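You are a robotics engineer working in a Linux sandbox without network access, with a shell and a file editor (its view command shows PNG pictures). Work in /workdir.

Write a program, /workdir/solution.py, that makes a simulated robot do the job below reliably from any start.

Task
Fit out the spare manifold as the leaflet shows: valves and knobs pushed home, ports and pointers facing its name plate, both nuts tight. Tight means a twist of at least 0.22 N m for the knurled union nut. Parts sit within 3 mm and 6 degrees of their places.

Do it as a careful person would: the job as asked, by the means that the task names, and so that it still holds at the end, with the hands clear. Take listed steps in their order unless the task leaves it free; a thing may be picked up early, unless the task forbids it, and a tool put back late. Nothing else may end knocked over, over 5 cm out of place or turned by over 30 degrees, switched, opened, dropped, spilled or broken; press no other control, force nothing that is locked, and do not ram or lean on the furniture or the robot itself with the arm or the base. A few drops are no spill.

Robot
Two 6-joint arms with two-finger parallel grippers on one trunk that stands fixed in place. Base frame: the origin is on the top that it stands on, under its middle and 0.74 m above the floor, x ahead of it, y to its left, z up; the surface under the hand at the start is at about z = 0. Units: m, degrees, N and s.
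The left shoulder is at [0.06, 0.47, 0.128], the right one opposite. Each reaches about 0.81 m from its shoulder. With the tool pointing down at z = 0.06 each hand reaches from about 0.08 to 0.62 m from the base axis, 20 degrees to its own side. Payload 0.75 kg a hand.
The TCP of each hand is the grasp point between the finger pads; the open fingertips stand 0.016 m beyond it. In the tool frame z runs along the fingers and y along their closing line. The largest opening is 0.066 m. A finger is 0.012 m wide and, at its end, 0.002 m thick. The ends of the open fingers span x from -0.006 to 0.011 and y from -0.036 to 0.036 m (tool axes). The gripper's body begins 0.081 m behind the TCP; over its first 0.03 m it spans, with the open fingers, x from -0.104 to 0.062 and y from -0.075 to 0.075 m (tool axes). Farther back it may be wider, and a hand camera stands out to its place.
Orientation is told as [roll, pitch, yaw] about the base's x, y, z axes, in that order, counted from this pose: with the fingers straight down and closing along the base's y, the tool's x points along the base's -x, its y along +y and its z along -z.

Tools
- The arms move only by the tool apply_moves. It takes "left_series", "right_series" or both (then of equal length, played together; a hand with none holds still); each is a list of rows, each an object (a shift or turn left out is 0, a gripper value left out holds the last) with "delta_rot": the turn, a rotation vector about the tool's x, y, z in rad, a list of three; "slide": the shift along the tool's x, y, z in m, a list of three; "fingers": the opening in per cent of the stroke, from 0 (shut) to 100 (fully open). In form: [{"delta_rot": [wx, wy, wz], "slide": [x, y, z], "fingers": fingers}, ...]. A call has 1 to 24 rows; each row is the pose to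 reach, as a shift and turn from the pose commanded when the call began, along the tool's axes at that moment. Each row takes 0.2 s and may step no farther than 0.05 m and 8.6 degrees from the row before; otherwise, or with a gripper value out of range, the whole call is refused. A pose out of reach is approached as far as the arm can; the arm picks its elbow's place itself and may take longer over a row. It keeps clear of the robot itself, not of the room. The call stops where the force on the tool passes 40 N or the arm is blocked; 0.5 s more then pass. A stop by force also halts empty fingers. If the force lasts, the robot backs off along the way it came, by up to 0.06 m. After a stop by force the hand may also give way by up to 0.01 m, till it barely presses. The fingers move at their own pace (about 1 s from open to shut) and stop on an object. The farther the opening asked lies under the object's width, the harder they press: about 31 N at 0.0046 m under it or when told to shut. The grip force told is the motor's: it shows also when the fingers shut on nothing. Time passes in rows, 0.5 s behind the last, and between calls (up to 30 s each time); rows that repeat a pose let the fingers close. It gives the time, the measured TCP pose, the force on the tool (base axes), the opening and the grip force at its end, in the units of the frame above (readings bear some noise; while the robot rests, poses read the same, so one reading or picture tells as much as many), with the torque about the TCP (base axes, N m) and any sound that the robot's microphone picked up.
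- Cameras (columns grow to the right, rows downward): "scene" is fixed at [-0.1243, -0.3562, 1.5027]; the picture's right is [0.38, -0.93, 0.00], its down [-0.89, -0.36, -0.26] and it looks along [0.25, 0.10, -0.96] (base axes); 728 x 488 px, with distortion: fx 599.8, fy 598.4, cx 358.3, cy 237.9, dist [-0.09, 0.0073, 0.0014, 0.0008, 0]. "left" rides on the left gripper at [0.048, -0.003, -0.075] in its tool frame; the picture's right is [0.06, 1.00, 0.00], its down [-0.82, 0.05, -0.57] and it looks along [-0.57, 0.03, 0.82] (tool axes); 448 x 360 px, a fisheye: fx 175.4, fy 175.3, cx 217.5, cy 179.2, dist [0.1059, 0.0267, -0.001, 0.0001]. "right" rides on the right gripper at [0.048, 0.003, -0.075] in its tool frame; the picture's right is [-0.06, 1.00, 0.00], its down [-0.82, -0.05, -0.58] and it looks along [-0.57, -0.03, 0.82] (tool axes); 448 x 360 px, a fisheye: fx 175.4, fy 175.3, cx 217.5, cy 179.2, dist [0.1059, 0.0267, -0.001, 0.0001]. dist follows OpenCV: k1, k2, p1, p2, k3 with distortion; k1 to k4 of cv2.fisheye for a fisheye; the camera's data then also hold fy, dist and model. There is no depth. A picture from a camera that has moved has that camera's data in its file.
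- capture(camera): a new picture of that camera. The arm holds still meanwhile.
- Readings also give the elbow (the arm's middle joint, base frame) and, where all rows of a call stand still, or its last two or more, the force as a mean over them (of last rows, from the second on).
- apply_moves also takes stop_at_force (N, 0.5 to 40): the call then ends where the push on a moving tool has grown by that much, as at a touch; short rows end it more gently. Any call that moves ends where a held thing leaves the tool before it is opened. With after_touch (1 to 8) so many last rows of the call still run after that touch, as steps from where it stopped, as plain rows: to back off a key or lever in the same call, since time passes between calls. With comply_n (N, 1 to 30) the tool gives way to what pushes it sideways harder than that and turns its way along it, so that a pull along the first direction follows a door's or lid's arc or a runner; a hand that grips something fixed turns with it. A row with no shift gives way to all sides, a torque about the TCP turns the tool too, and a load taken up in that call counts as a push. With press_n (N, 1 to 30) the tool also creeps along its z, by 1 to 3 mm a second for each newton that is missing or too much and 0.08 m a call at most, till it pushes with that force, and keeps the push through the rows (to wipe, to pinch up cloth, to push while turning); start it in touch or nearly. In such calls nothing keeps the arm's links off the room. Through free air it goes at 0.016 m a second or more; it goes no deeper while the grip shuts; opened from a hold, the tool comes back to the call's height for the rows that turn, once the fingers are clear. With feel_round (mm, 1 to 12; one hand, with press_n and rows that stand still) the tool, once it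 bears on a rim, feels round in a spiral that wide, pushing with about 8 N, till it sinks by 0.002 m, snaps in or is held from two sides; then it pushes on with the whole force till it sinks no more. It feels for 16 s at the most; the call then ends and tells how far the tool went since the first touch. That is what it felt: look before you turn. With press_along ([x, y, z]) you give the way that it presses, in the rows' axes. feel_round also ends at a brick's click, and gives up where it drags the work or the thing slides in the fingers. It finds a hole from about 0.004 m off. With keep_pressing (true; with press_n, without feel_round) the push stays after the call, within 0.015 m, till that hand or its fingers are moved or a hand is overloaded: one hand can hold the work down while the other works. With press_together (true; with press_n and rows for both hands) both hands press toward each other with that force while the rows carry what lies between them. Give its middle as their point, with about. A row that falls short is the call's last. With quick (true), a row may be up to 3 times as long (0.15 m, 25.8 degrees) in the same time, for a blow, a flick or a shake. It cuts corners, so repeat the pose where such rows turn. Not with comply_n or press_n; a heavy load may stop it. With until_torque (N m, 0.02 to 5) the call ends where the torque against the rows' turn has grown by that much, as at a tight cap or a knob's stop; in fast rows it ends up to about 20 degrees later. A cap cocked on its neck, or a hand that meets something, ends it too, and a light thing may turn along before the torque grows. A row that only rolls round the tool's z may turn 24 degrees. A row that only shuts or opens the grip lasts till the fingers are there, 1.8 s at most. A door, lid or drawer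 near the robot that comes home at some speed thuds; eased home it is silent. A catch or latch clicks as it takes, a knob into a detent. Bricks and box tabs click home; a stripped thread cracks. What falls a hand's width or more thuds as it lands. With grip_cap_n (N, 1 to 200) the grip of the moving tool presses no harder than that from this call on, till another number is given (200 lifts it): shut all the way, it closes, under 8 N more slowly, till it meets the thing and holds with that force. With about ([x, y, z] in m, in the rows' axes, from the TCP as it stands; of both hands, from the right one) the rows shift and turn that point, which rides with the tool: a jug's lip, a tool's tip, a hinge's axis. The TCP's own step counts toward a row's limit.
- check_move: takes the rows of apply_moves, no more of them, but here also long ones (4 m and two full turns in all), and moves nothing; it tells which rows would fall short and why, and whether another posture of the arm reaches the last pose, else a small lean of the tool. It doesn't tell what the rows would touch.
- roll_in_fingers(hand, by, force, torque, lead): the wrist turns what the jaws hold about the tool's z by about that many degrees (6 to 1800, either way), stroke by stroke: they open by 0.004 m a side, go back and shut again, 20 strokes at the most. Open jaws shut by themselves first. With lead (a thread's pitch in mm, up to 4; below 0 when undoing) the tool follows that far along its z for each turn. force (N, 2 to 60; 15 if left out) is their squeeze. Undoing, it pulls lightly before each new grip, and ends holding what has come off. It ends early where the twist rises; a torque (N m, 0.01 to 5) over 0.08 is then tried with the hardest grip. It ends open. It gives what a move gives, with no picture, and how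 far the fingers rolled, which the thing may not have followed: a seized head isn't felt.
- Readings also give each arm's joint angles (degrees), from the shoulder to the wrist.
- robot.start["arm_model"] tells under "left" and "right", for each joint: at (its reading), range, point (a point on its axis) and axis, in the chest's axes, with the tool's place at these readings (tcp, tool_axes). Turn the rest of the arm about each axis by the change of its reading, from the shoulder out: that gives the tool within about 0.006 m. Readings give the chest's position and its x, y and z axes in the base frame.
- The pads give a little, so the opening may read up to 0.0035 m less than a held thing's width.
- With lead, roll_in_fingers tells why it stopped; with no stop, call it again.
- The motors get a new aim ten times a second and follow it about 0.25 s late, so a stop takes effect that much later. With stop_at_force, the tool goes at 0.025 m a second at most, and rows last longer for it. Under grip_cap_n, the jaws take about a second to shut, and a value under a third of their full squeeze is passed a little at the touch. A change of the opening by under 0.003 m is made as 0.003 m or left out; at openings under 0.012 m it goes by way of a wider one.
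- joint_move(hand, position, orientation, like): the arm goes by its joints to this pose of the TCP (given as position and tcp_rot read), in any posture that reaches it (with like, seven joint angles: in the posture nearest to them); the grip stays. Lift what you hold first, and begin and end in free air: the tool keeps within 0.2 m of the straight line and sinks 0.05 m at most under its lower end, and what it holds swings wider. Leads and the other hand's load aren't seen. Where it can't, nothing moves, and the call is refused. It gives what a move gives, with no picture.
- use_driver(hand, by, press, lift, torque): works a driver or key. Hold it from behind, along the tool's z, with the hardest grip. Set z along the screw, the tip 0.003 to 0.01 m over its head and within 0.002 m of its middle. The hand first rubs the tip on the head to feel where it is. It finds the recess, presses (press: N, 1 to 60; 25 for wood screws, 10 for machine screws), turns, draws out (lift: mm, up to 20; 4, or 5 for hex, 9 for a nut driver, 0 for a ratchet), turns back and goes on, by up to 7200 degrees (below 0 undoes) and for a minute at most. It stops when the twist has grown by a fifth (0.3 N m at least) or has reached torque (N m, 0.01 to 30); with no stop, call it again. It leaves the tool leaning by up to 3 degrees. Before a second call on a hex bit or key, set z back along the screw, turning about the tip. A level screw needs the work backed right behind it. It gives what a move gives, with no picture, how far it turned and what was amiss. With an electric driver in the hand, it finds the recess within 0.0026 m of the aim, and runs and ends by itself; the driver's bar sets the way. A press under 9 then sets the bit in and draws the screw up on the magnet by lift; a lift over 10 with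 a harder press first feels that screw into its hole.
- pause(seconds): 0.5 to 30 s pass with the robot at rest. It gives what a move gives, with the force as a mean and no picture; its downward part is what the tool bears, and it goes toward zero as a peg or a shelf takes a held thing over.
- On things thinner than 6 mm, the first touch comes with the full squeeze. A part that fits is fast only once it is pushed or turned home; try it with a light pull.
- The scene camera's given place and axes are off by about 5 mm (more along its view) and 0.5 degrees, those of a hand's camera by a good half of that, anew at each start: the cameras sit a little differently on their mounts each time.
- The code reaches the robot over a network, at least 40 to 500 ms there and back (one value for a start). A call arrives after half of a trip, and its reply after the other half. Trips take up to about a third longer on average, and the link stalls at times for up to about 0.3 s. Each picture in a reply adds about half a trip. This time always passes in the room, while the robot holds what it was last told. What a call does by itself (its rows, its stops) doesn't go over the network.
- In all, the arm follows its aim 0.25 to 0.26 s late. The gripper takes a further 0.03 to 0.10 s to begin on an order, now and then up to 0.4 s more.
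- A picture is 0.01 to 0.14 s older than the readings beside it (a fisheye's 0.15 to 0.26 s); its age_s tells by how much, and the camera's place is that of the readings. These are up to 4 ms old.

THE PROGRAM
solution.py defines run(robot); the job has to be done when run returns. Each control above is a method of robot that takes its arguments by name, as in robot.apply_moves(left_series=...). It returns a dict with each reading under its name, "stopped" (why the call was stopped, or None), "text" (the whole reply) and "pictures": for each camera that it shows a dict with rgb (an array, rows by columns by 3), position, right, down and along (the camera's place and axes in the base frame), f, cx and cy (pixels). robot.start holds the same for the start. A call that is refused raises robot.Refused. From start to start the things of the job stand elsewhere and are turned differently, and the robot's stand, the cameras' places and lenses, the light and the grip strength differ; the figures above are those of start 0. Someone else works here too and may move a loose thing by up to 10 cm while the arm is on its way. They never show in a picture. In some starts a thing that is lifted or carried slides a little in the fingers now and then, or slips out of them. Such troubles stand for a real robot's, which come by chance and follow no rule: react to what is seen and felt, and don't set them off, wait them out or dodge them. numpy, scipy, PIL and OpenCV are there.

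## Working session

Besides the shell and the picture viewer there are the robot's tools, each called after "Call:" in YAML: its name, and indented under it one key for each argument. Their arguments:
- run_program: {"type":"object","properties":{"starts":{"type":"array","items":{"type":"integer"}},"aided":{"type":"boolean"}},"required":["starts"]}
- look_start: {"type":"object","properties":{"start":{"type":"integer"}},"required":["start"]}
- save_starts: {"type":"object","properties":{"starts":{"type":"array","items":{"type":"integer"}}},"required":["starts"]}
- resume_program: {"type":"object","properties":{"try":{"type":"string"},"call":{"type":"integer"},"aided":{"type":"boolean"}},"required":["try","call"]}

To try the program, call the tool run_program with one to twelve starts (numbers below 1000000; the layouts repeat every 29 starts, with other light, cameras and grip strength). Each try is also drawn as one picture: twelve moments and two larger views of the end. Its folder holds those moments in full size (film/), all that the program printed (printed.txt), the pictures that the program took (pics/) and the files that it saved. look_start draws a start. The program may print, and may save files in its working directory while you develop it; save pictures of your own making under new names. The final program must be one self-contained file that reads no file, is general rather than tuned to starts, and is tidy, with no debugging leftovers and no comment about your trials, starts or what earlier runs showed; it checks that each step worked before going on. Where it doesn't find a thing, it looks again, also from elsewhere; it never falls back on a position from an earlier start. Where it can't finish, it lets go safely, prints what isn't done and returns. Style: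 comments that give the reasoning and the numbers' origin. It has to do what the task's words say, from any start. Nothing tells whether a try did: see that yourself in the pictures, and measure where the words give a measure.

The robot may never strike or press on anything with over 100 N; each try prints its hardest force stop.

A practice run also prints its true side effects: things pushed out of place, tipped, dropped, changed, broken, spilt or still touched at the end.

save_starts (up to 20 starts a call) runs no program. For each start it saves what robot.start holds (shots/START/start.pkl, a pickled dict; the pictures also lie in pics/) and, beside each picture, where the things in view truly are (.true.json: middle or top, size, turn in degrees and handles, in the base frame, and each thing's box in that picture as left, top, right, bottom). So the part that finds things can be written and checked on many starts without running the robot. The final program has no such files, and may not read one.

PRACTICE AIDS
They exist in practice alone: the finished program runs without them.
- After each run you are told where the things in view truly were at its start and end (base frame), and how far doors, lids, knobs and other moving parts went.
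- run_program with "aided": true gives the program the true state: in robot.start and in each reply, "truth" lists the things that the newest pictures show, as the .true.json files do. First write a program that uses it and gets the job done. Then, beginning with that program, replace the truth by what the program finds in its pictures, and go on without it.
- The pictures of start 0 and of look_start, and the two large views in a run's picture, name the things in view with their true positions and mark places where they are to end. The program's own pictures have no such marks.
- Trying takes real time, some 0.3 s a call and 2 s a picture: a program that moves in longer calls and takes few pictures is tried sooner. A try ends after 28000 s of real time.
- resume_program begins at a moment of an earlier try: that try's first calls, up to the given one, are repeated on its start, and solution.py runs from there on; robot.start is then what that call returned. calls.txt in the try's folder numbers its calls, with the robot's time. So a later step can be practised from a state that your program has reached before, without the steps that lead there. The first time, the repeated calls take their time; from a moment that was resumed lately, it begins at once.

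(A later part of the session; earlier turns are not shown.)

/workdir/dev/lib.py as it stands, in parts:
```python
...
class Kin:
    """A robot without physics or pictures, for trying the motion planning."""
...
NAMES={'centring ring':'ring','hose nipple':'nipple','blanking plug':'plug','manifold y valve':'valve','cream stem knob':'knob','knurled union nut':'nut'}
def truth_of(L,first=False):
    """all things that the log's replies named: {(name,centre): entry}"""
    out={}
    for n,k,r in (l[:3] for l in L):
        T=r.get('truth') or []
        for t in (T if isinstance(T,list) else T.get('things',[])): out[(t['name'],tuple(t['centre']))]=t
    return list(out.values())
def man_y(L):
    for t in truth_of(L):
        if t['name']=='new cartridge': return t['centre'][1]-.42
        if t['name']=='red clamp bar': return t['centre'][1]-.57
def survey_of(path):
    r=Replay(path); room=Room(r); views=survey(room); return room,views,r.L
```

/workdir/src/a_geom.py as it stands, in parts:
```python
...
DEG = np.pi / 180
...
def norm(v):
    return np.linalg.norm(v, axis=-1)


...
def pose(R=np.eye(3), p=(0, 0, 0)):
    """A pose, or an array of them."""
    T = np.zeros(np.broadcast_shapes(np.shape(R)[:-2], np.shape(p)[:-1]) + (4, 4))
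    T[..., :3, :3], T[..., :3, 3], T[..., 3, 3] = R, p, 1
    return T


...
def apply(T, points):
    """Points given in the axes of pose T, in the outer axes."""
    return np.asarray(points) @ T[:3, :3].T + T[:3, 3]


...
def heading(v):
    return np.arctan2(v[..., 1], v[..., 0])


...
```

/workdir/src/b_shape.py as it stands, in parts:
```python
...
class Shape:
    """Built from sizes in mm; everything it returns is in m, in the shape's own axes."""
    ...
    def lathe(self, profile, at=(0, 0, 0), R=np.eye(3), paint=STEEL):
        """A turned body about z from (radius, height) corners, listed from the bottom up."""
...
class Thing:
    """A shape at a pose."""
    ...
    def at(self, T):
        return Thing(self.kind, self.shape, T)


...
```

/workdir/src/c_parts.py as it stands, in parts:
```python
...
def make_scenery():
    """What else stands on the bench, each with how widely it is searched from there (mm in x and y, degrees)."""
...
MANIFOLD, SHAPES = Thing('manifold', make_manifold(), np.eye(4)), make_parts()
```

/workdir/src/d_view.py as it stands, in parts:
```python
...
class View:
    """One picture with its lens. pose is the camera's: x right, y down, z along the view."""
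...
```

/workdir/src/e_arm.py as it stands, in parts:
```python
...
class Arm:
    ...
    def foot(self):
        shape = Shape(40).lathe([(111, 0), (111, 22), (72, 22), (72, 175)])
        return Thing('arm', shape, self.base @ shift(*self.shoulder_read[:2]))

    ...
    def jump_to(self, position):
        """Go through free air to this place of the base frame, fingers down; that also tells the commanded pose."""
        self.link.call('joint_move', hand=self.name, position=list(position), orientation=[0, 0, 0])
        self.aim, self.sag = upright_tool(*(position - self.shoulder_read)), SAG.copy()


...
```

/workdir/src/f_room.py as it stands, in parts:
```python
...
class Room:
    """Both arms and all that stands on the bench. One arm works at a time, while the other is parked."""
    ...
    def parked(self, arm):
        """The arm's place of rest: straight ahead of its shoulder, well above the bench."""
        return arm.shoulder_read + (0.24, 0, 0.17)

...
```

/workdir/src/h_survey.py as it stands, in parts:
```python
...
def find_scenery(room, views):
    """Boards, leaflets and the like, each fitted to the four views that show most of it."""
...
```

Call:
run_program:
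  starts: [20,21,22,23,24,25,26,27,28]
  aided: true

```text
start 20: the program ran to its end; ended at 92 s after 60 calls; force stops 0; side effects: none; picture: runs/017_start20/film.png
truly, at the start (base frame, m): centring ring middle [0.073, 0.139, 0.006], turned 19.0 degrees; hose nipple middle [0.545, 0.102, 0.02], turned 89.0 degrees; centring ring middle [0.23, 0.197, 0.006], turned 134.0 degrees; blanking plug middle [0.196, -0.103, 0.02], turned -39.0 degrees; manifold y valve middle [0.213, -0.193, 0.018], turned 160.0 degrees; cream stem knob middle [0.433, -0.062, 0.012], turned 27.0 degrees; manifold y valve middle [0.04, -0.221, 0.015], turned 136.0 degrees; cream stem knob middle [0.383, 0.274, 0.012], turned 7.0 degrees; manifold y valve middle [0.343, -0.324, 0.017], turned 62.0 degrees; cream stem knob middle [0.352, -0.023, 0.012], turned 66.0 degrees; manifold y valve middle [0.434, -0.196, 0.015], turned -15.0 degrees; cream stem knob middle [0.442, 0.014, 0.013], turned 62.0 degrees; knurled union nut middle [0.086, -0.078, 0.013], turned 75.0 degrees; knurled union nut middle [0.115, 0.061, 0.013], turned -64.0 degrees; black thumb nut middle [0.285, 0.444, 0.124], turned -90.0 degrees; red clamp bar middle [0.285, 0.4, 0.109], turned -90.0 degrees
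truly, at the end (base frame, m): centring ring middle [0.073, 0.139, 0.006], turned 19.0 degrees; hose nipple middle [0.545, 0.102, 0.02], turned 89.0 degrees; centring ring middle [0.23, 0.197, 0.006], turned 134.0 degrees; blanking plug middle [0.196, -0.103, 0.02], turned -39.0 degrees; manifold y valve middle [0.213, -0.193, 0.018], turned 160.0 degrees; cream stem knob middle [0.433, -0.062, 0.012], turned 27.0 degrees; manifold y valve middle [0.04, -0.221, 0.015], turned 136.0 degrees; cream stem knob middle [0.383, 0.274, 0.012], turned 7.0 degrees; manifold y valve middle [0.343, -0.324, 0.017], turned 62.0 degrees; cream stem knob middle [0.352, -0.023, 0.012], turned 66.0 degrees; manifold y valve middle [0.434, -0.196, 0.015], turned -15.0 degrees; cream stem knob middle [0.442, 0.014, 0.013], turned 62.0 degrees; knurled union nut middle [0.086, -0.078, 0.013], turned 75.0 degrees; knurled union nut middle [0.115, 0.061, 0.013], turned -64.0 degrees; black thumb nut middle [0.285, 0.444, 0.124], turned -90.0 degrees; red clamp bar middle [0.285, 0.4, 0.109], turned -90.0 degrees
24 [9, 12] t 91.7 cpu 4 s, 119 MB

start 21: the program ran to its end; ended at 103 s after 55 calls; force stops 0; side effects: none; picture: runs/017_start21/film.png
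truly, at the start (base frame, m): centring ring middle [0.165, 0.363, 0.006], turned 3.0 degrees; hose nipple middle [0.049, 0.144, 0.02], turned 42.0 degrees; centring ring middle [0.557, 0.245, 0.006], turned 128.0 degrees; blanking plug middle [0.357, 0.178, 0.02], turned 74.0 degrees; manifold y valve middle [0.41, -0.356, 0.021], turned -105.0 degrees; cream stem knob middle [0.412, 0.173, 0.012], turned 177.0 degrees; manifold y valve middle [0.201, -0.078, 0.016], turned -174.0 degrees; cream stem knob middle [0.368, -0.015, 0.012], turned -126.0 degrees; manifold y valve middle [0.163, -0.288, 0.015], turned 85.0 degrees; cream stem knob middle [0.446, 0.059, 0.012], turned -92.0 degrees; manifold y valve middle [0.378, -0.137, 0.015], turned -152.0 degrees; cream stem knob middle [0.135, 0.186, 0.012], turned -1.0 degrees; knurled union nut middle [0.363, 0.103, 0.013], turned -91.0 degrees; knurled union nut middle [0.147, 0.045, 0.013], turned -88.0 degrees; black thumb nut middle [0.285, 0.506, 0.124], turned -90.0 degrees; new cartridge middle [0.275, 0.4, 0.028], turned -90.0 degrees
truly, at the end (base frame, m): centring ring middle [0.165, 0.363, 0.006], turned 3.0 degrees; hose nipple middle [0.049, 0.144, 0.02], turned 42.0 degrees; centring ring middle [0.557, 0.245, 0.006], turned 128.0 degrees; blanking plug middle [0.357, 0.178, 0.02], turned 74.0 degrees; manifold y valve middle [0.41, -0.356, 0.021], turned -105.0 degrees; cream stem knob middle [0.412, 0.173, 0.012], turned 177.0 degrees; manifold y valve middle [0.201, -0.078, 0.016], turned -174.0 degrees; cream stem knob middle [0.368, -0.015, 0.012], turned -126.0 degrees; manifold y valve middle [0.163, -0.288, 0.015], turned 85.0 degrees; cream stem knob middle [0.446, 0.059, 0.012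], turned -92.0 degrees; manifold y valve middle [0.378, -0.137, 0.015], turned -152.0 degrees; cream stem knob middle [0.135, 0.186, 0.012], turned -1.0 degrees; knurled union nut middle [0.363, 0.103, 0.013], turned -91.0 degrees; knurled union nut middle [0.147, 0.045, 0.013], turned -88.0 degrees; black thumb nut middle [0.285, 0.506, 0.124], turned -90.0 degrees; red clamp bar middle [0.285, 0.55, 0.109], turned -90.0 degrees
23 [10, 12] t 102.2 cpu 4 s, 118 MB

start 22: the program ran to its end; ended at 97 s after 57 calls; force stops 0; side effects: none; picture: runs/017_start22/film.png
truly, at the start (base frame, m): centring ring middle [0.076, 0.243, 0.006], turned 81.0 degrees; hose nipple middle [0.378, 0.064, 0.02], turned 16.0 degrees; centring ring middle [0.333, -0.004, 0.007], turned -84.0 degrees; blanking plug middle [0.187, -0.06, 0.02], turned 86.0 degrees; manifold y valve middle [0.319, -0.2, 0.045], turned -159.0 degrees; cream stem knob middle [0.154, 0.131, 0.012], turned -147.0 degrees; manifold y valve middle [0.334, -0.568, 0.015], turned -12.0 degrees; cream stem knob middle [0.289, 0.104, 0.012], turned 1.0 degrees; manifold y valve middle [0.396, -0.363, 0.021], turned 167.0 degrees; cream stem knob middle [0.349, 0.328, 0.012], turned 62.0 degrees; manifold y valve middle [0.192, -0.193, 0.015], turned -98.0 degrees; cream stem knob middle [0.36, -0.079, 0.012], turned 151.0 degrees; knurled union nut middle [0.149, 0.055, 0.013], turned 31.0 degrees; knurled union nut middle [0.469, -0.022, 0.013], turned -31.0 degrees; fittings board middle [0.335, 0.17, 0.015], turned -90.0 degrees; new cartridge middle [0.275, 0.3, 0.028], turned -90.0 degrees
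truly, at the end (base frame, m): centring ring middle [0.076, 0.243, 0.006], turned 81.0 degrees; hose nipple middle [0.378, 0.064, 0.02], turned 16.0 degrees; centring ring middle [0.333, -0.004, 0.007], turned -84.0 degrees; blanking plug middle [0.187, -0.06, 0.02], turned 86.0 degrees; manifold y valve middle [0.319, -0.2, 0.045], turned -159.0 degrees; cream stem knob middle [0.154, 0.131, 0.012], turned -147.0 degrees; manifold y valve middle [0.334, -0.568, 0.015], turned -12.0 degrees; cream stem knob middle [0.289, 0.104, 0.012], turned 1.0 degrees; manifold y valve middle [0.396, -0.363, 0.021], turned 167.0 degrees; cream stem knob middle [0.349, 0.328, 0.012], turned 62.0 degrees; manifold y valve middle [0.192, -0.193, 0.015], turned -98.0 degrees; cream stem knob middle [0.36, -0.079, 0.012], turned 151.0 degrees; knurled union nut middle [0.149, 0.055, 0.013], turned 31.0 degrees; knurled union nut middle [0.469, -0.022, 0.013], turned -31.0 degrees; black thumb nut middle [0.285, 0.494, 0.124], turned -90.0 degrees; black thumb nut middle [0.285, 0.406, 0.124], turned -90.0 degrees
24 [8, 12] t 96.3 cpu 4 s, 119 MB

start 23: the program ran to its end; ended at 86 s after 55 calls; force stops 0; side effects: none; picture: runs/017_start23/film.png
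truly, at the start (base frame, m): centring ring middle [0.091, 0.165, 0.006], turned -157.0 degrees; hose nipple middle [0.609, 0.183, 0.02], turned -131.0 degrees; centring ring middle [0.123, 0.068, 0.006], turned 53.0 degrees; blanking plug middle [0.478, 0.083, 0.02], turned -28.0 degrees; manifold y valve middle [0.412, -0.253, 0.015], turned -92.0 degrees; cream stem knob middle [0.202, 0.153, 0.02], turned -146.0 degrees; manifold y valve middle [0.255, -0.492, 0.02], turned -13.0 degrees; cream stem knob middle [0.505, 0.226, 0.012], turned -156.0 degrees; manifold y valve middle [0.425, -0.13, 0.015], turned -27.0 degrees; cream stem knob middle [0.415, -0.022, 0.012], turned -177.0 degrees; manifold y valve middle [0.31, -0.354, 0.02], turned 148.0 degrees; cream stem knob middle [0.367, 0.093, 0.012], turned -36.0 degrees; knurled union nut middle [0.147, 0.347, 0.013], turned -174.0 degrees; knurled union nut middle [0.416, 0.051, 0.013], turned 9.0 degrees; fittings board middle [0.333, 0.226, 0.015], turned -90.0 degrees; leaflet middle [0.619, -0.07, 0.133], turned -90.0 degrees
truly, at the end (base frame, m): centring ring middle [0.091, 0.165, 0.006], turned -157.0 degrees; hose nipple middle [0.609, 0.183, 0.02], turned -131.0 degrees; centring ring middle [0.123, 0.068, 0.006], turned 53.0 degrees; blanking plug middle [0.478, 0.083, 0.02], turned -28.0 degrees; manifold y valve middle [0.412, -0.253, 0.015], turned -92.0 degrees; cream stem knob middle [0.202, 0.153, 0.02], turned -146.0 degrees; manifold y valve middle [0.255, -0.492, 0.02], turned -13.0 degrees; cream stem knob middle [0.505, 0.226, 0.012], turned -156.0 degrees; manifold y valve middle [0.425, -0.13, 0.015], turned -27.0 degrees; cream stem knob middle [0.415, -0.022, 0.012],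 turned -177.0 degrees; manifold y valve middle [0.31, -0.354, 0.02], turned 148.0 degrees; cream stem knob middle [0.367, 0.093, 0.012], turned -36.0 degrees; knurled union nut middle [0.147, 0.347, 0.013], turned -174.0 degrees; knurled union nut middle [0.416, 0.051, 0.013], turned 9.0 degrees; black thumb nut middle [0.285, 0.456, 0.124], turned -90.0 degrees; black thumb nut middle [0.285, 0.544, 0.124], turned -90.0 degrees
23 [9, 12] t 85.4 cpu 4 s, 118 MB

start 24: the program ran to its end; ended at 89 s after 56 calls; force stops 0; side effects: none; picture: runs/017_start24/film.png
truly, at the start (base frame, m): centring ring middle [0.422, 0.161, 0.006], turned 158.0 degrees; hose nipple middle [0.199, 0.113, 0.02], turned -75.0 degrees; centring ring middle [0.146, 0.227, 0.006], turned 42.0 degrees; blanking plug middle [0.552, 0.262, 0.02], turned 178.0 degrees; manifold y valve middle [0.396, -0.237, 0.019], turned 92.0 degrees; cream stem knob middle [0.361, 0.009, 0.012], turned -15.0 degrees; manifold y valve middle [0.455, -0.333, 0.018], turned -14.0 degrees; cream stem knob middle [0.364, 0.104, 0.012], turned 147.0 degrees; manifold y valve middle [0.355, -0.46, 0.015], turned 90.0 degrees; cream stem knob middle [0.484, 0.323, 0.012], turned 69.0 degrees; manifold y valve middle [0.4, -0.075, 0.015], turned -178.0 degrees; cream stem knob middle [0.439, 0.016, 0.012], turned -92.0 degrees; knurled union nut middle [0.082, 0.17, 0.013], turned -109.0 degrees; knurled union nut middle [0.231, 0.189, 0.016], turned 172.0 degrees; fittings board middle [0.335, 0.27, 0.015], turned -90.0 degrees; new cartridge middle [0.275, 0.4, 0.028], turned -90.0 degrees
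truly, at the end (base frame, m): centring ring middle [0.422, 0.161, 0.006], turned 158.0 degrees; hose nipple middle [0.199, 0.113, 0.02], turned -75.0 degrees; centring ring middle [0.146, 0.227, 0.006], turned 42.0 degrees; blanking plug middle [0.552, 0.262, 0.02], turned 178.0 degrees; manifold y valve middle [0.396, -0.237, 0.019], turned 92.0 degrees; cream stem knob middle [0.361, 0.009, 0.012], turned -15.0 degrees; manifold y valve middle [0.455, -0.333, 0.018], turned -14.0 degrees; cream stem knob middle [0.364, 0.104, 0.012], turned 147.0 degrees; manifold y valve middle [0.355, -0.46, 0.015], turned 90.0 degrees; cream stem knob middle [0.484, 0.323, 0.012], turned 69.0 degrees; manifold y valve middle [0.4, -0.075, 0.015], turned -178.0 degrees; cream stem knob middle [0.439, 0.016, 0.012], turned -92.0 degrees; knurled union nut middle [0.082, 0.17, 0.013], turned -109.0 degrees; knurled union nut middle [0.231, 0.189, 0.016], turned 172.0 degrees; black thumb nut middle [0.285, 0.506, 0.124], turned -90.0 degrees; red clamp bar middle [0.285, 0.55, 0.109], turned -90.0 degrees
23 [10, 11] t 89.2 cpu 4 s, 118 MB

start 25: the program ran to its end; ended at 77 s after 54 calls; force stops 0; side effects: none; picture: runs/017_start25/film.png
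truly, at the start (base frame, m): centring ring middle [0.223, -0.022, 0.012], turned -157.0 degrees; hose nipple middle [0.378, -0.26, 0.02], turned -35.0 degrees; centring ring middle [0.382, -0.2, 0.006], turned 18.0 degrees; blanking plug middle [0.161, -0.316, 0.02], turned -90.0 degrees; manifold y valve middle [0.081, -0.665, 0.015], turned 128.0 degrees; cream stem knob middle [0.3, -0.097, 0.012], turned 12.0 degrees; manifold y valve middle [0.426, -0.57, 0.018], turned 115.0 degrees; cream stem knob middle [0.189, -0.23, 0.012], turned -15.0 degrees; manifold y valve middle [0.43, -0.443, 0.015], turned -92.0 degrees; cream stem knob middle [0.411, 0.112, 0.012], turned -25.0 degrees; manifold y valve middle [0.498, -0.752, 0.019], turned -84.0 degrees; cream stem knob middle [0.437, -0.171, 0.013], turned 123.0 degrees; knurled union nut middle [0.143, 0.051, 0.013], turned -24.0 degrees; knurled union nut middle [0.061, -0.103, 0.013], turned 86.0 degrees; black thumb nut middle [0.285, 0.294, 0.124], turned -90.0 degrees; red clamp bar middle [0.285, 0.25, 0.109], turned -90.0 degrees
truly, at the end (base frame, m): centring ring middle [0.223, -0.022, 0.012], turned -157.0 degrees; hose nipple middle [0.378, -0.26, 0.02], turned -35.0 degrees; centring ring middle [0.382, -0.2, 0.006], turned 18.0 degrees; blanking plug middle [0.161, -0.316, 0.02], turned -90.0 degrees; manifold y valve middle [0.081, -0.665, 0.015], turned 128.0 degrees; cream stem knob middle [0.3, -0.097, 0.012], turned 12.0 degrees; manifold y valve middle [0.426, -0.57, 0.018], turned 115.0 degrees; cream stem knob middle [0.189, -0.23, 0.012], turned -15.0 degrees; manifold y valve middle [0.43, -0.443, 0.015], turned -92.0 degrees; cream stem knob middle [0.411, 0.112, 0.012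], turned -25.0 degrees; manifold y valve middle [0.498, -0.752, 0.019], turned -84.0 degrees; cream stem knob middle [0.437, -0.171, 0.013], turned 123.0 degrees; knurled union nut middle [0.143, 0.051, 0.013], turned -24.0 degrees; knurled union nut middle [0.061, -0.103, 0.013], turned 86.0 degrees; red clamp bar middle [0.285, 0.25, 0.109], turned -90.0 degrees; clear trap hood middle [0.285, 0.25, 0.068], turned -90.0 degrees
22 [7, 12] t 76.7 cpu 4 s, 118 MB

start 26: the program ran to its end; ended at 100 s after 54 calls; force stops 0; side effects: none; picture: runs/017_start26/film.png
truly, at the start (base frame, m): centring ring middle [0.297, 0.305, 0.012], turned 149.0 degrees; hose nipple middle [0.52, 0.283, 0.02], turned 88.0 degrees; centring ring middle [0.389, 0.373, 0.006], turned 46.0 degrees; blanking plug middle [0.189, 0.148, 0.02], turned -168.0 degrees; manifold y valve middle [0.568, -0.326, 0.017], turned 1.0 degrees; cream stem knob middle [0.17, 0.097, 0.012], turned 128.0 degrees; manifold y valve middle [0.415, -0.182, 0.015], turned 168.0 degrees; cream stem knob middle [0.411, 0.073, 0.012], turned 111.0 degrees; manifold y valve middle [0.425, -0.047, 0.015], turned -163.0 degrees; cream stem knob middle [0.269, 0.244, 0.018], turned -108.0 degrees; manifold y valve middle [0.509, -0.409, 0.021], turned -148.0 degrees; cream stem knob middle [0.35, 0.063, 0.012], turned -25.0 degrees; knurled union nut middle [0.427, 0.162, 0.013], turned 126.0 degrees; knurled union nut middle [0.331, -0.072, 0.017], turned 162.0 degrees; fittings board middle [0.335, 0.27, 0.015], turned -90.0 degrees; new cartridge middle [0.275, 0.4, 0.028], turned -90.0 degrees
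truly, at the end (base frame, m): centring ring middle [0.297, 0.305, 0.012], turned 149.0 degrees; hose nipple middle [0.52, 0.283, 0.02], turned 88.0 degrees; centring ring middle [0.389, 0.373, 0.006], turned 46.0 degrees; blanking plug middle [0.189, 0.148, 0.02], turned -168.0 degrees; manifold y valve middle [0.568, -0.326, 0.017], turned 1.0 degrees; cream stem knob middle [0.17, 0.097, 0.012], turned 128.0 degrees; manifold y valve middle [0.415, -0.182, 0.015], turned 168.0 degrees; cream stem knob middle [0.411, 0.073, 0.012], turned 111.0 degrees; manifold y valve middle [0.425, -0.047, 0.015], turned -163.0 degrees; cream stem knob middle [0.269, 0.244, 0.018], turned -108.0 degrees; manifold y valve middle [0.509, -0.409, 0.021], turned -148.0 degrees; cream stem knob middle [0.35, 0.063, 0.012], turned -25.0 degrees; knurled union nut middle [0.427, 0.162, 0.013], turned 126.0 degrees; knurled union nut middle [0.331, -0.072, 0.017], turned 162.0 degrees; black thumb nut middle [0.285, 0.506, 0.124], turned -90.0 degrees; red clamp bar middle [0.285, 0.55, 0.109], turned -90.0 degrees
23 [10, 12] t 99.0 cpu 4 s, 118 MB

start 27: the program ran to its end; ended at 96 s after 54 calls; force stops 0; side effects: none; picture: runs/017_start27/film.png
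truly, at the start (base frame, m): centring ring middle [0.366, 0.044, 0.006], turned -47.0 degrees; hose nipple middle [0.371, -0.029, 0.02], turned -22.0 degrees; centring ring middle [0.174, 0.31, 0.006], turned -62.0 degrees; blanking plug middle [0.24, -0.1, 0.026], turned 51.0 degrees; manifold y valve middle [0.162, -0.106, 0.015], turned -10.0 degrees; cream stem knob middle [0.099, 0.091, 0.012], turned -158.0 degrees; manifold y valve middle [0.251, -0.4, 0.021], turned 116.0 degrees; cream stem knob middle [0.557, 0.281, 0.012], turned 175.0 degrees; manifold y valve middle [0.425, -0.137, 0.015], turned 128.0 degrees; cream stem knob middle [0.113, 0.166, 0.012], turned -70.0 degrees; manifold y valve middle [0.395, -0.434, 0.018], turned -51.0 degrees; cream stem knob middle [0.468, -0.013, 0.013], turned 95.0 degrees; knurled union nut middle [0.382, 0.42, 0.013], turned 93.0 degrees; knurled union nut middle [0.129, -0.016, 0.013], turned -168.0 degrees; leaflet middle [0.619, -0.02, 0.133], turned -90.0 degrees; fittings board middle [0.335, 0.27, 0.015], turned -90.0 degrees
truly, at the end (base frame, m): centring ring middle [0.366, 0.044, 0.006], turned -47.0 degrees; hose nipple middle [0.371, -0.029, 0.02], turned -22.0 degrees; centring ring middle [0.174, 0.31, 0.006], turned -62.0 degrees; blanking plug middle [0.24, -0.1, 0.026], turned 51.0 degrees; manifold y valve middle [0.162, -0.106, 0.015], turned -10.0 degrees; cream stem knob middle [0.099, 0.091, 0.012], turned -158.0 degrees; manifold y valve middle [0.251, -0.4, 0.021], turned 116.0 degrees; cream stem knob middle [0.557, 0.281, 0.012], turned 175.0 degrees; manifold y valve middle [0.425, -0.137, 0.015], turned 128.0 degrees; cream stem knob middle [0.113, 0.166, 0.012], turned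 -70.0 degrees; manifold y valve middle [0.395, -0.434, 0.018], turned -51.0 degrees; cream stem knob middle [0.468, -0.013, 0.013], turned 95.0 degrees; knurled union nut middle [0.382, 0.42, 0.013], turned 93.0 degrees; knurled union nut middle [0.129, -0.016, 0.013], turned -168.0 degrees; black thumb nut middle [0.285, 0.506, 0.124], turned -90.0 degrees; red clamp bar middle [0.285, 0.55, 0.109], turned -90.0 degrees
23 [10, 12] t 95.3 cpu 4 s, 120 MB

start 28: the program ran to its end; ended at 91 s after 55 calls; force stops 0; side effects: none; picture: runs/017_start28/film.png
truly, at the start (base frame, m): centring ring middle [0.237, 0.107, 0.012], turned -122.0 degrees; hose nipple middle [0.103, 0.276, 0.02], turned 151.0 degrees; centring ring middle [0.407, -0.038, 0.006], turned -5.0 degrees; blanking plug middle [0.383, 0.382, 0.02], turned 168.0 degrees; manifold y valve middle [0.163, -0.046, 0.015], turned -49.0 degrees; cream stem knob middle [0.464, 0.029, 0.012], turned 7.0 degrees; manifold y valve middle [0.418, -0.373, 0.021], turned 111.0 degrees; cream stem knob middle [0.411, 0.178, 0.02], turned -45.0 degrees; manifold y valve middle [0.496, -0.427, 0.018], turned -25.0 degrees; cream stem knob middle [0.312, 0.197, 0.015], turned -117.0 degrees; manifold y valve middle [0.126, -0.218, 0.015], turned 176.0 degrees; cream stem knob middle [0.362, 0.028, 0.013], turned 96.0 degrees; knurled union nut middle [0.44, 0.116, 0.013], turned -125.0 degrees; knurled union nut middle [0.293, 0.292, 0.019], turned 171.0 degrees; leaflet middle [0.613, 0.011, 0.133], turned -89.0 degrees; fittings board middle [0.335, 0.27, 0.015], turned -90.0 degrees
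truly, at the end (base frame, m): centring ring middle [0.237, 0.107, 0.012], turned -122.0 degrees; hose nipple middle [0.103, 0.276, 0.02], turned 151.0 degrees; centring ring middle [0.407, -0.038, 0.006], turned -5.0 degrees; blanking plug middle [0.383, 0.382, 0.02], turned 168.0 degrees; manifold y valve middle [0.163, -0.046, 0.015], turned -49.0 degrees; cream stem knob middle [0.464, 0.029, 0.012], turned 7.0 degrees; manifold y valve middle [0.418, -0.373, 0.021], turned 111.0 degrees; cream stem knob middle [0.411, 0.178, 0.02], turned -45.0 degrees; manifold y valve middle [0.496, -0.427, 0.018], turned -25.0 degrees; cream stem knob middle [0.312, 0.197, 0.015], turned -117.0 degrees; manifold y valve middle [0.126, -0.218, 0.015], turned 176.0 degrees; cream stem knob middle [0.362, 0.028, 0.013], turned 96.0 degrees; knurled union nut middle [0.44, 0.116, 0.013], turned -125.0 degrees; knurled union nut middle [0.293, 0.292, 0.019], turned 171.0 degrees; black thumb nut middle [0.285, 0.506, 0.124], turned -90.0 degrees; red clamp bar middle [0.285, 0.55, 0.109], turned -90.0 degrees
23 [9, 12] t 90.7 cpu 4 s, 119 MB
```

```bash
cd /workdir && cat >> dev/lib.py <<'EOF'
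def layout_path(k): return glob.glob('/workdir/runs/01[567]_start%d'%k)[0]
def cached(k):
    """room (with scenery), views, truth (bench frame) of the aided survey of layout k"""
    f='/workdir/cache/%d.pkl'%k
    if not os.path.exists(f):
        room,V,L=survey_of(layout_path(k)); sc=find_scenery(room,V); tr=truth_of(L); y=man_y(L)
        for t in tr: t['at']=np.array(t['centre'])-(.28,y,0)
        arms=[(a.base,a.errors,a.sightings,a.mount,a.sag) for a in room.arms]
        vs=[({'rgb':v.rgb,'f':v.focal[0],'fy':v.focal[1],'cx':v.centre[0],'cy':v.centre[1],'dist':v.dist,'model':'fisheye' if v.fisheye else 'x','right':v.pose[:3,0],'down':v.pose[:3,1],'along':v.pose[:3,2],'position':v.pose[:3,3]},v.clear,[(a.shape.cones,a.shape.marks,a.pose) for a in v.arms]) for v in V]
        os.makedirs('/workdir/cache',exist_ok=True); pickle.dump((L[0][2],arms,vs,[(s.pose,s.share) for s in sc],tr),open(f,'wb'))
    start,arms,vs,sc,tr=pickle.load(open(f,'rb')); room=Room(Kin(start)); V=[]
    for a,s in zip(room.arms,arms): a.base,a.errors,a.sightings,a.mount,a.sag=s; a.jump_to(room.parked(a))
    for p,c,A in vs:
        v=View(p); v.clear=c; V.append(v)
        for cones,marks,T in A: s=Shape(40); s.cones=cones; s.marks=marks; v.arms.append(Thing('arm',s,T))
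    room.fixed=[MANIFOLD,Thing('mast', Shape(20).lathe([(50, 0), (50, 45), (36, 70), (36, 900)]), room.arms[0].base)]+[a.foot() for a in room.arms]
    for (t,_),(T,sh) in zip(make_scenery(),sc): t=t.at(T); t.share=sh; room.fixed.append(t)
    return room,V,tr
EOF
cat > dev/t4.py <<'EOF'
from lib import *
for k in map(int,sys.argv[1:]):
    room,V,tr=cached(k); s=''
    for t in room.fixed[4:]:
        names={'board':('fittings board','valve board'),'cartridge':('new cartridge',),'trap':('red clamp bar',),'leaflet':('leaflet',)}[t.kind]
        c=[e for e in tr if e['name'] in names]; m=t.middle if t.kind!='leaflet' else apply(t.pose,(.1485,0,0))
        e=min((norm((x['at']-m)[:2]) for x in c),default=9)
        s+=' %s %.2f %3.0fmm'%(t.kind[:2],t.share,min(e*1e3,999))
        if t.kind=='leaflet': s+='(%.0f,%.0f,%.0f)'%(*t.pose[:2,3]*1e3,heading(t.pose[:3,0])/DEG)
    print(k,s,flush=True)
EOF
export OMP_NUM_THREADS=1; cd dev; (python t4.py $(seq 0 2 28) > /tmp/o1 &  python t4.py $(seq 1 2 27) > /tmp/o2; wait); sort -n /tmp/o1 /tmp/o2
```

```text
0  bo 0.75   0mm bo 0.74   1mm ca 0.82   1mm tr 0.73   2mm le 0.65 999mm(231,-110,2) le 0.76 999mm(246,577,0)
1  bo 0.67   1mm bo 0.63   1mm ca 0.76   0mm tr 0.68   2mm le 0.57  11mm(215,-48,1) le 0.65 627mm(245,582,0)
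2  bo 0.74   1mm bo 0.59   1mm ca 0.78   0mm tr 0.72   1mm le 0.65 999mm(242,1,0) le 0.71 999mm(247,576,1)
3  bo 0.73   1mm bo 0.76   2mm ca 0.80   1mm tr 0.68   1mm le 0.64   6mm(226,91,2) le 0.75 479mm(243,576,0)
4  bo 0.76   1mm bo 0.64   1mm ca 0.79   0mm tr 0.71   1mm le 0.70   7mm(233,-34,1) le 0.65 607mm(244,576,0)
5  bo 0.67   1mm bo 0.75   2mm ca 0.74   0mm tr 0.69   1mm le 0.51 999mm(237,2,-2) le 0.80 999mm(247,577,1)
6  bo 0.64   1mm bo 0.68   1mm ca 0.82   1mm tr 0.63   2mm le 0.58   9mm(224,-33,0) le 0.62 615mm(242,583,0)
7  bo 0.72   1mm bo 0.60   1mm ca 0.78   0mm tr 0.69   2mm le 0.58  19mm(225,3,1) le 0.65 570mm(243,575,-0)
8  bo 0.75   1mm bo 0.67   1mm ca 0.83   0mm tr 0.70   1mm le 0.59   9mm(242,-0,-1) le 0.57 583mm(244,583,-0)
9  bo 0.70   1mm bo 0.75   1mm ca 0.66   1mm tr 0.69   2mm le 0.68   6mm(245,-1,-0) le 0.57 578mm(241,578,0)
10  bo 0.70   1mm bo 0.64   1mm ca 0.68   0mm tr 0.70   1mm le 0.67   8mm(243,-5,0) le 0.65 576mm(243,575,0)
11  bo 0.75   1mm bo 0.66   2mm ca 0.83   1mm tr 0.68   1mm le 0.62  18mm(232,1,-0) le 0.65 582mm(245,581,0)
12  bo 0.74   1mm bo 0.74   2mm ca 0.80   1mm tr 0.68   0mm le 0.71 999mm(238,10,1) le 0.57 999mm(246,577,-0)
13  bo 0.68   0mm bo 0.67   1mm ca 0.76   1mm tr 0.68   1mm le 0.72  18mm(241,15,-1) le 0.61 559mm(239,573,0)
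14  bo 0.76   1mm bo 0.72   1mm ca 0.78   1mm tr 0.70   2mm le 0.70   8mm(243,-0,-0) le 0.63 583mm(243,582,1)
15  bo 0.66   1mm bo 0.68   1mm ca 0.79   1mm tr 0.69   2mm le 0.59  11mm(234,-11,-4) le 0.60 600mm(246,582,-0)
16  bo 0.67   1mm bo 0.71   1mm ca 0.78   1mm tr 0.68   1mm le 0.56  15mm(236,3,-3) le 0.66 581mm(247,581,0)
17  bo 0.75   0mm bo 0.58   1mm ca 0.82   0mm tr 0.70 999mm le 0.66 999mm(248,1,0) le 0.64 999mm(247,578,0)
18  bo 0.70   1mm bo 0.67   1mm ca 0.74   1mm tr 0.70   1mm le 0.65  10mm(228,-112,0) le 0.53 721mm(244,608,-0)
19  bo 0.70   1mm bo 0.72   1mm ca 0.66   1mm tr 0.71 999mm le 0.63 999mm(244,0,0) le 0.71 999mm(244,576,0)
20  bo 0.76   1mm bo 0.76   2mm ca 0.80   0mm tr 0.68   0mm le 0.67 999mm(224,-11,3) le 0.69 999mm(244,576,0)
21  bo 0.74   1mm bo 0.73   1mm ca 0.83   0mm tr 0.70   1mm le 0.65  12mm(221,12,-3) le 0.57 578mm(244,583,0)
22  bo 0.76   1mm bo 0.63   0mm ca 0.81   0mm tr 0.72   1mm le 0.61 999mm(233,68,1) le 0.80 999mm(247,575,1)
23  bo 0.69   1mm bo 0.59   1mm ca 0.81   1mm tr 0.69 999mm le 0.58  11mm(244,1,-1) le 0.54 578mm(243,577,0)
24  bo 0.74   1mm bo 0.72   1mm ca 0.83   1mm tr 0.66   2mm le 0.67  18mm(233,-1,0) le 0.66 582mm(246,582,-0)
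25  bo 0.70   1mm bo 0.75   1mm ca 0.82   1mm tr 0.69   1mm le 0.64   8mm(222,-72,1) le 0.61 632mm(243,567,-0)
26  bo 0.73   1mm bo 0.35 100mm ca 0.78   0mm tr 0.70   2mm le 0.67   7mm(237,24,-2) le 0.64 560mm(246,581,1)
27  bo 0.67   1mm bo 0.62   1mm ca 0.69   1mm tr 0.67   2mm le 0.59  14mm(237,-1,1) le 0.59 579mm(242,579,0)
28  bo 0.73   1mm bo 0.64   1mm ca 0.76   1mm tr 0.71   1mm le 0.65   8mm(236,31,2) le 0.60 545mm(247,575,1)
```

```bash
cd /workdir/dev && export OMP_NUM_THREADS=1 && cat > /tmp/t.py <<'EOF'
from lib import *
for k in range(29):
    tr=pickle.load(open('/workdir/cache/%d.pkl'%k,'rb'))[4]
    print(k,' '.join('%s(%.0f,%.0f,%.0f)'%(t['name'][:7],*t['at'][:2]*1e3,t['yaw']+90) for t in tr if t['name'] in('valve board','fittings board','leaflet')), sum(t['name'] in NAMES for t in tr), [(NAMES[t['name']],t['tilt']) for t in tr if t['name'] in NAMES and min(abs(t['tilt']-x) for x in (0,90,101))>7])
print(sorted({t['name'] for t in tr}))
EOF
cp /tmp/t.py t5.py; python t5.py
```

```text
0 fitting(55,290,0) valve b(55,-315,0) 14 [('ring', 8), ('nut', 11)]
1 fitting(55,290,0) valve b(26,-321,-9) leaflet(314,-44,3) 14 []
2 fitting(66,287,0) valve b(24,-296,2) 14 []
3 fitting(55,290,0) valve b(55,-315,0) leaflet(320,97,4) 14 [('nut', 9)]
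4 fitting(55,290,0) valve b(61,-306,5) leaflet(325,-31,1) 14 [('nut', 15)]
5 fitting(55,290,0) valve b(66,-340,-21) 14 [('nut', 12)]
6 leaflet(318,-32,1) fitting(55,290,0) valve b(77,-349,-6) 14 []
7 fitting(59,302,0) leaflet(331,5,1) valve b(106,-343,18) 14 []
8 fitting(64,273,0) valve b(12,-336,-22) leaflet(339,-0,0) 14 [('valve', 82)]
9 fitting(55,290,0) valve b(96,-348,7) leaflet(339,-0,0) 14 [('nipple', 16), ('knob', 180), ('valve', 81), ('nut', 12)]
10 fitting(63,288,-6) valve b(74,-336,3) leaflet(339,-0,0) 14 [('nut', 16)]
11 valve b(14,-342,-9) fitting(55,290,0) leaflet(339,-0,0) 14 []
12 fitting(55,290,0) valve b(55,-315,0) 14 [('ring', 8)]
13 fitting(51,283,3) valve b(13,-335,-4) leaflet(340,15,0) 14 [('plug', 15)]
14 fitting(55,290,0) valve b(55,-315,0) leaflet(339,-0,0) 14 []
15 leaflet(329,-18,-3) fitting(55,290,0) valve b(55,-315,0) 14 [('nut', 15)]
16 fitting(55,290,0) valve b(55,-315,0) leaflet(339,-0,0) 14 []
17 fitting(55,290,0) valve b(39,-328,-4) 14 []
18 leaflet(323,-114,0) fitting(55,290,0) valve b(4,-308,2) 14 [('nipple', 19)]
19 fitting(41,293,1) valve b(55,-315,0) 14 []
20 fitting(55,290,0) valve b(55,-315,0) 14 []
21 valve b(94,-328,13) fitting(55,290,0) leaflet(316,6,-2) 14 []
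22 fitting(55,290,0) valve b(38,-290,7) 14 []
23 fitting(53,296,0) leaflet(339,0,0) valve b(58,-346,3) 14 [('knob', 142)]
24 fitting(55,290,0) valve b(46,-311,1) leaflet(339,-0,0) 14 [('nut', 9)]
25 fitting(55,290,0) leaflet(315,-65,1) valve b(81,-354,7) 14 []
26 fitting(55,290,0) valve b(147,-342,21) leaflet(328,22,-2) 14 [('nut', 14)]
27 leaflet(339,-0,0) fitting(55,290,0) valve b(9,-340,5) 14 []
28 leaflet(333,31,1) fitting(55,290,0) valve b(103,-309,-8) 14 [('knob', 180), ('knob', 77)]
['black thumb nut', 'blanking plug', 'centring ring', 'cream stem knob', 'fittings board', 'hose nipple', 'knurled union nut', 'leaflet', 'manifold y valve', 'new cartridge', 'red clamp bar', 'valve board']
```

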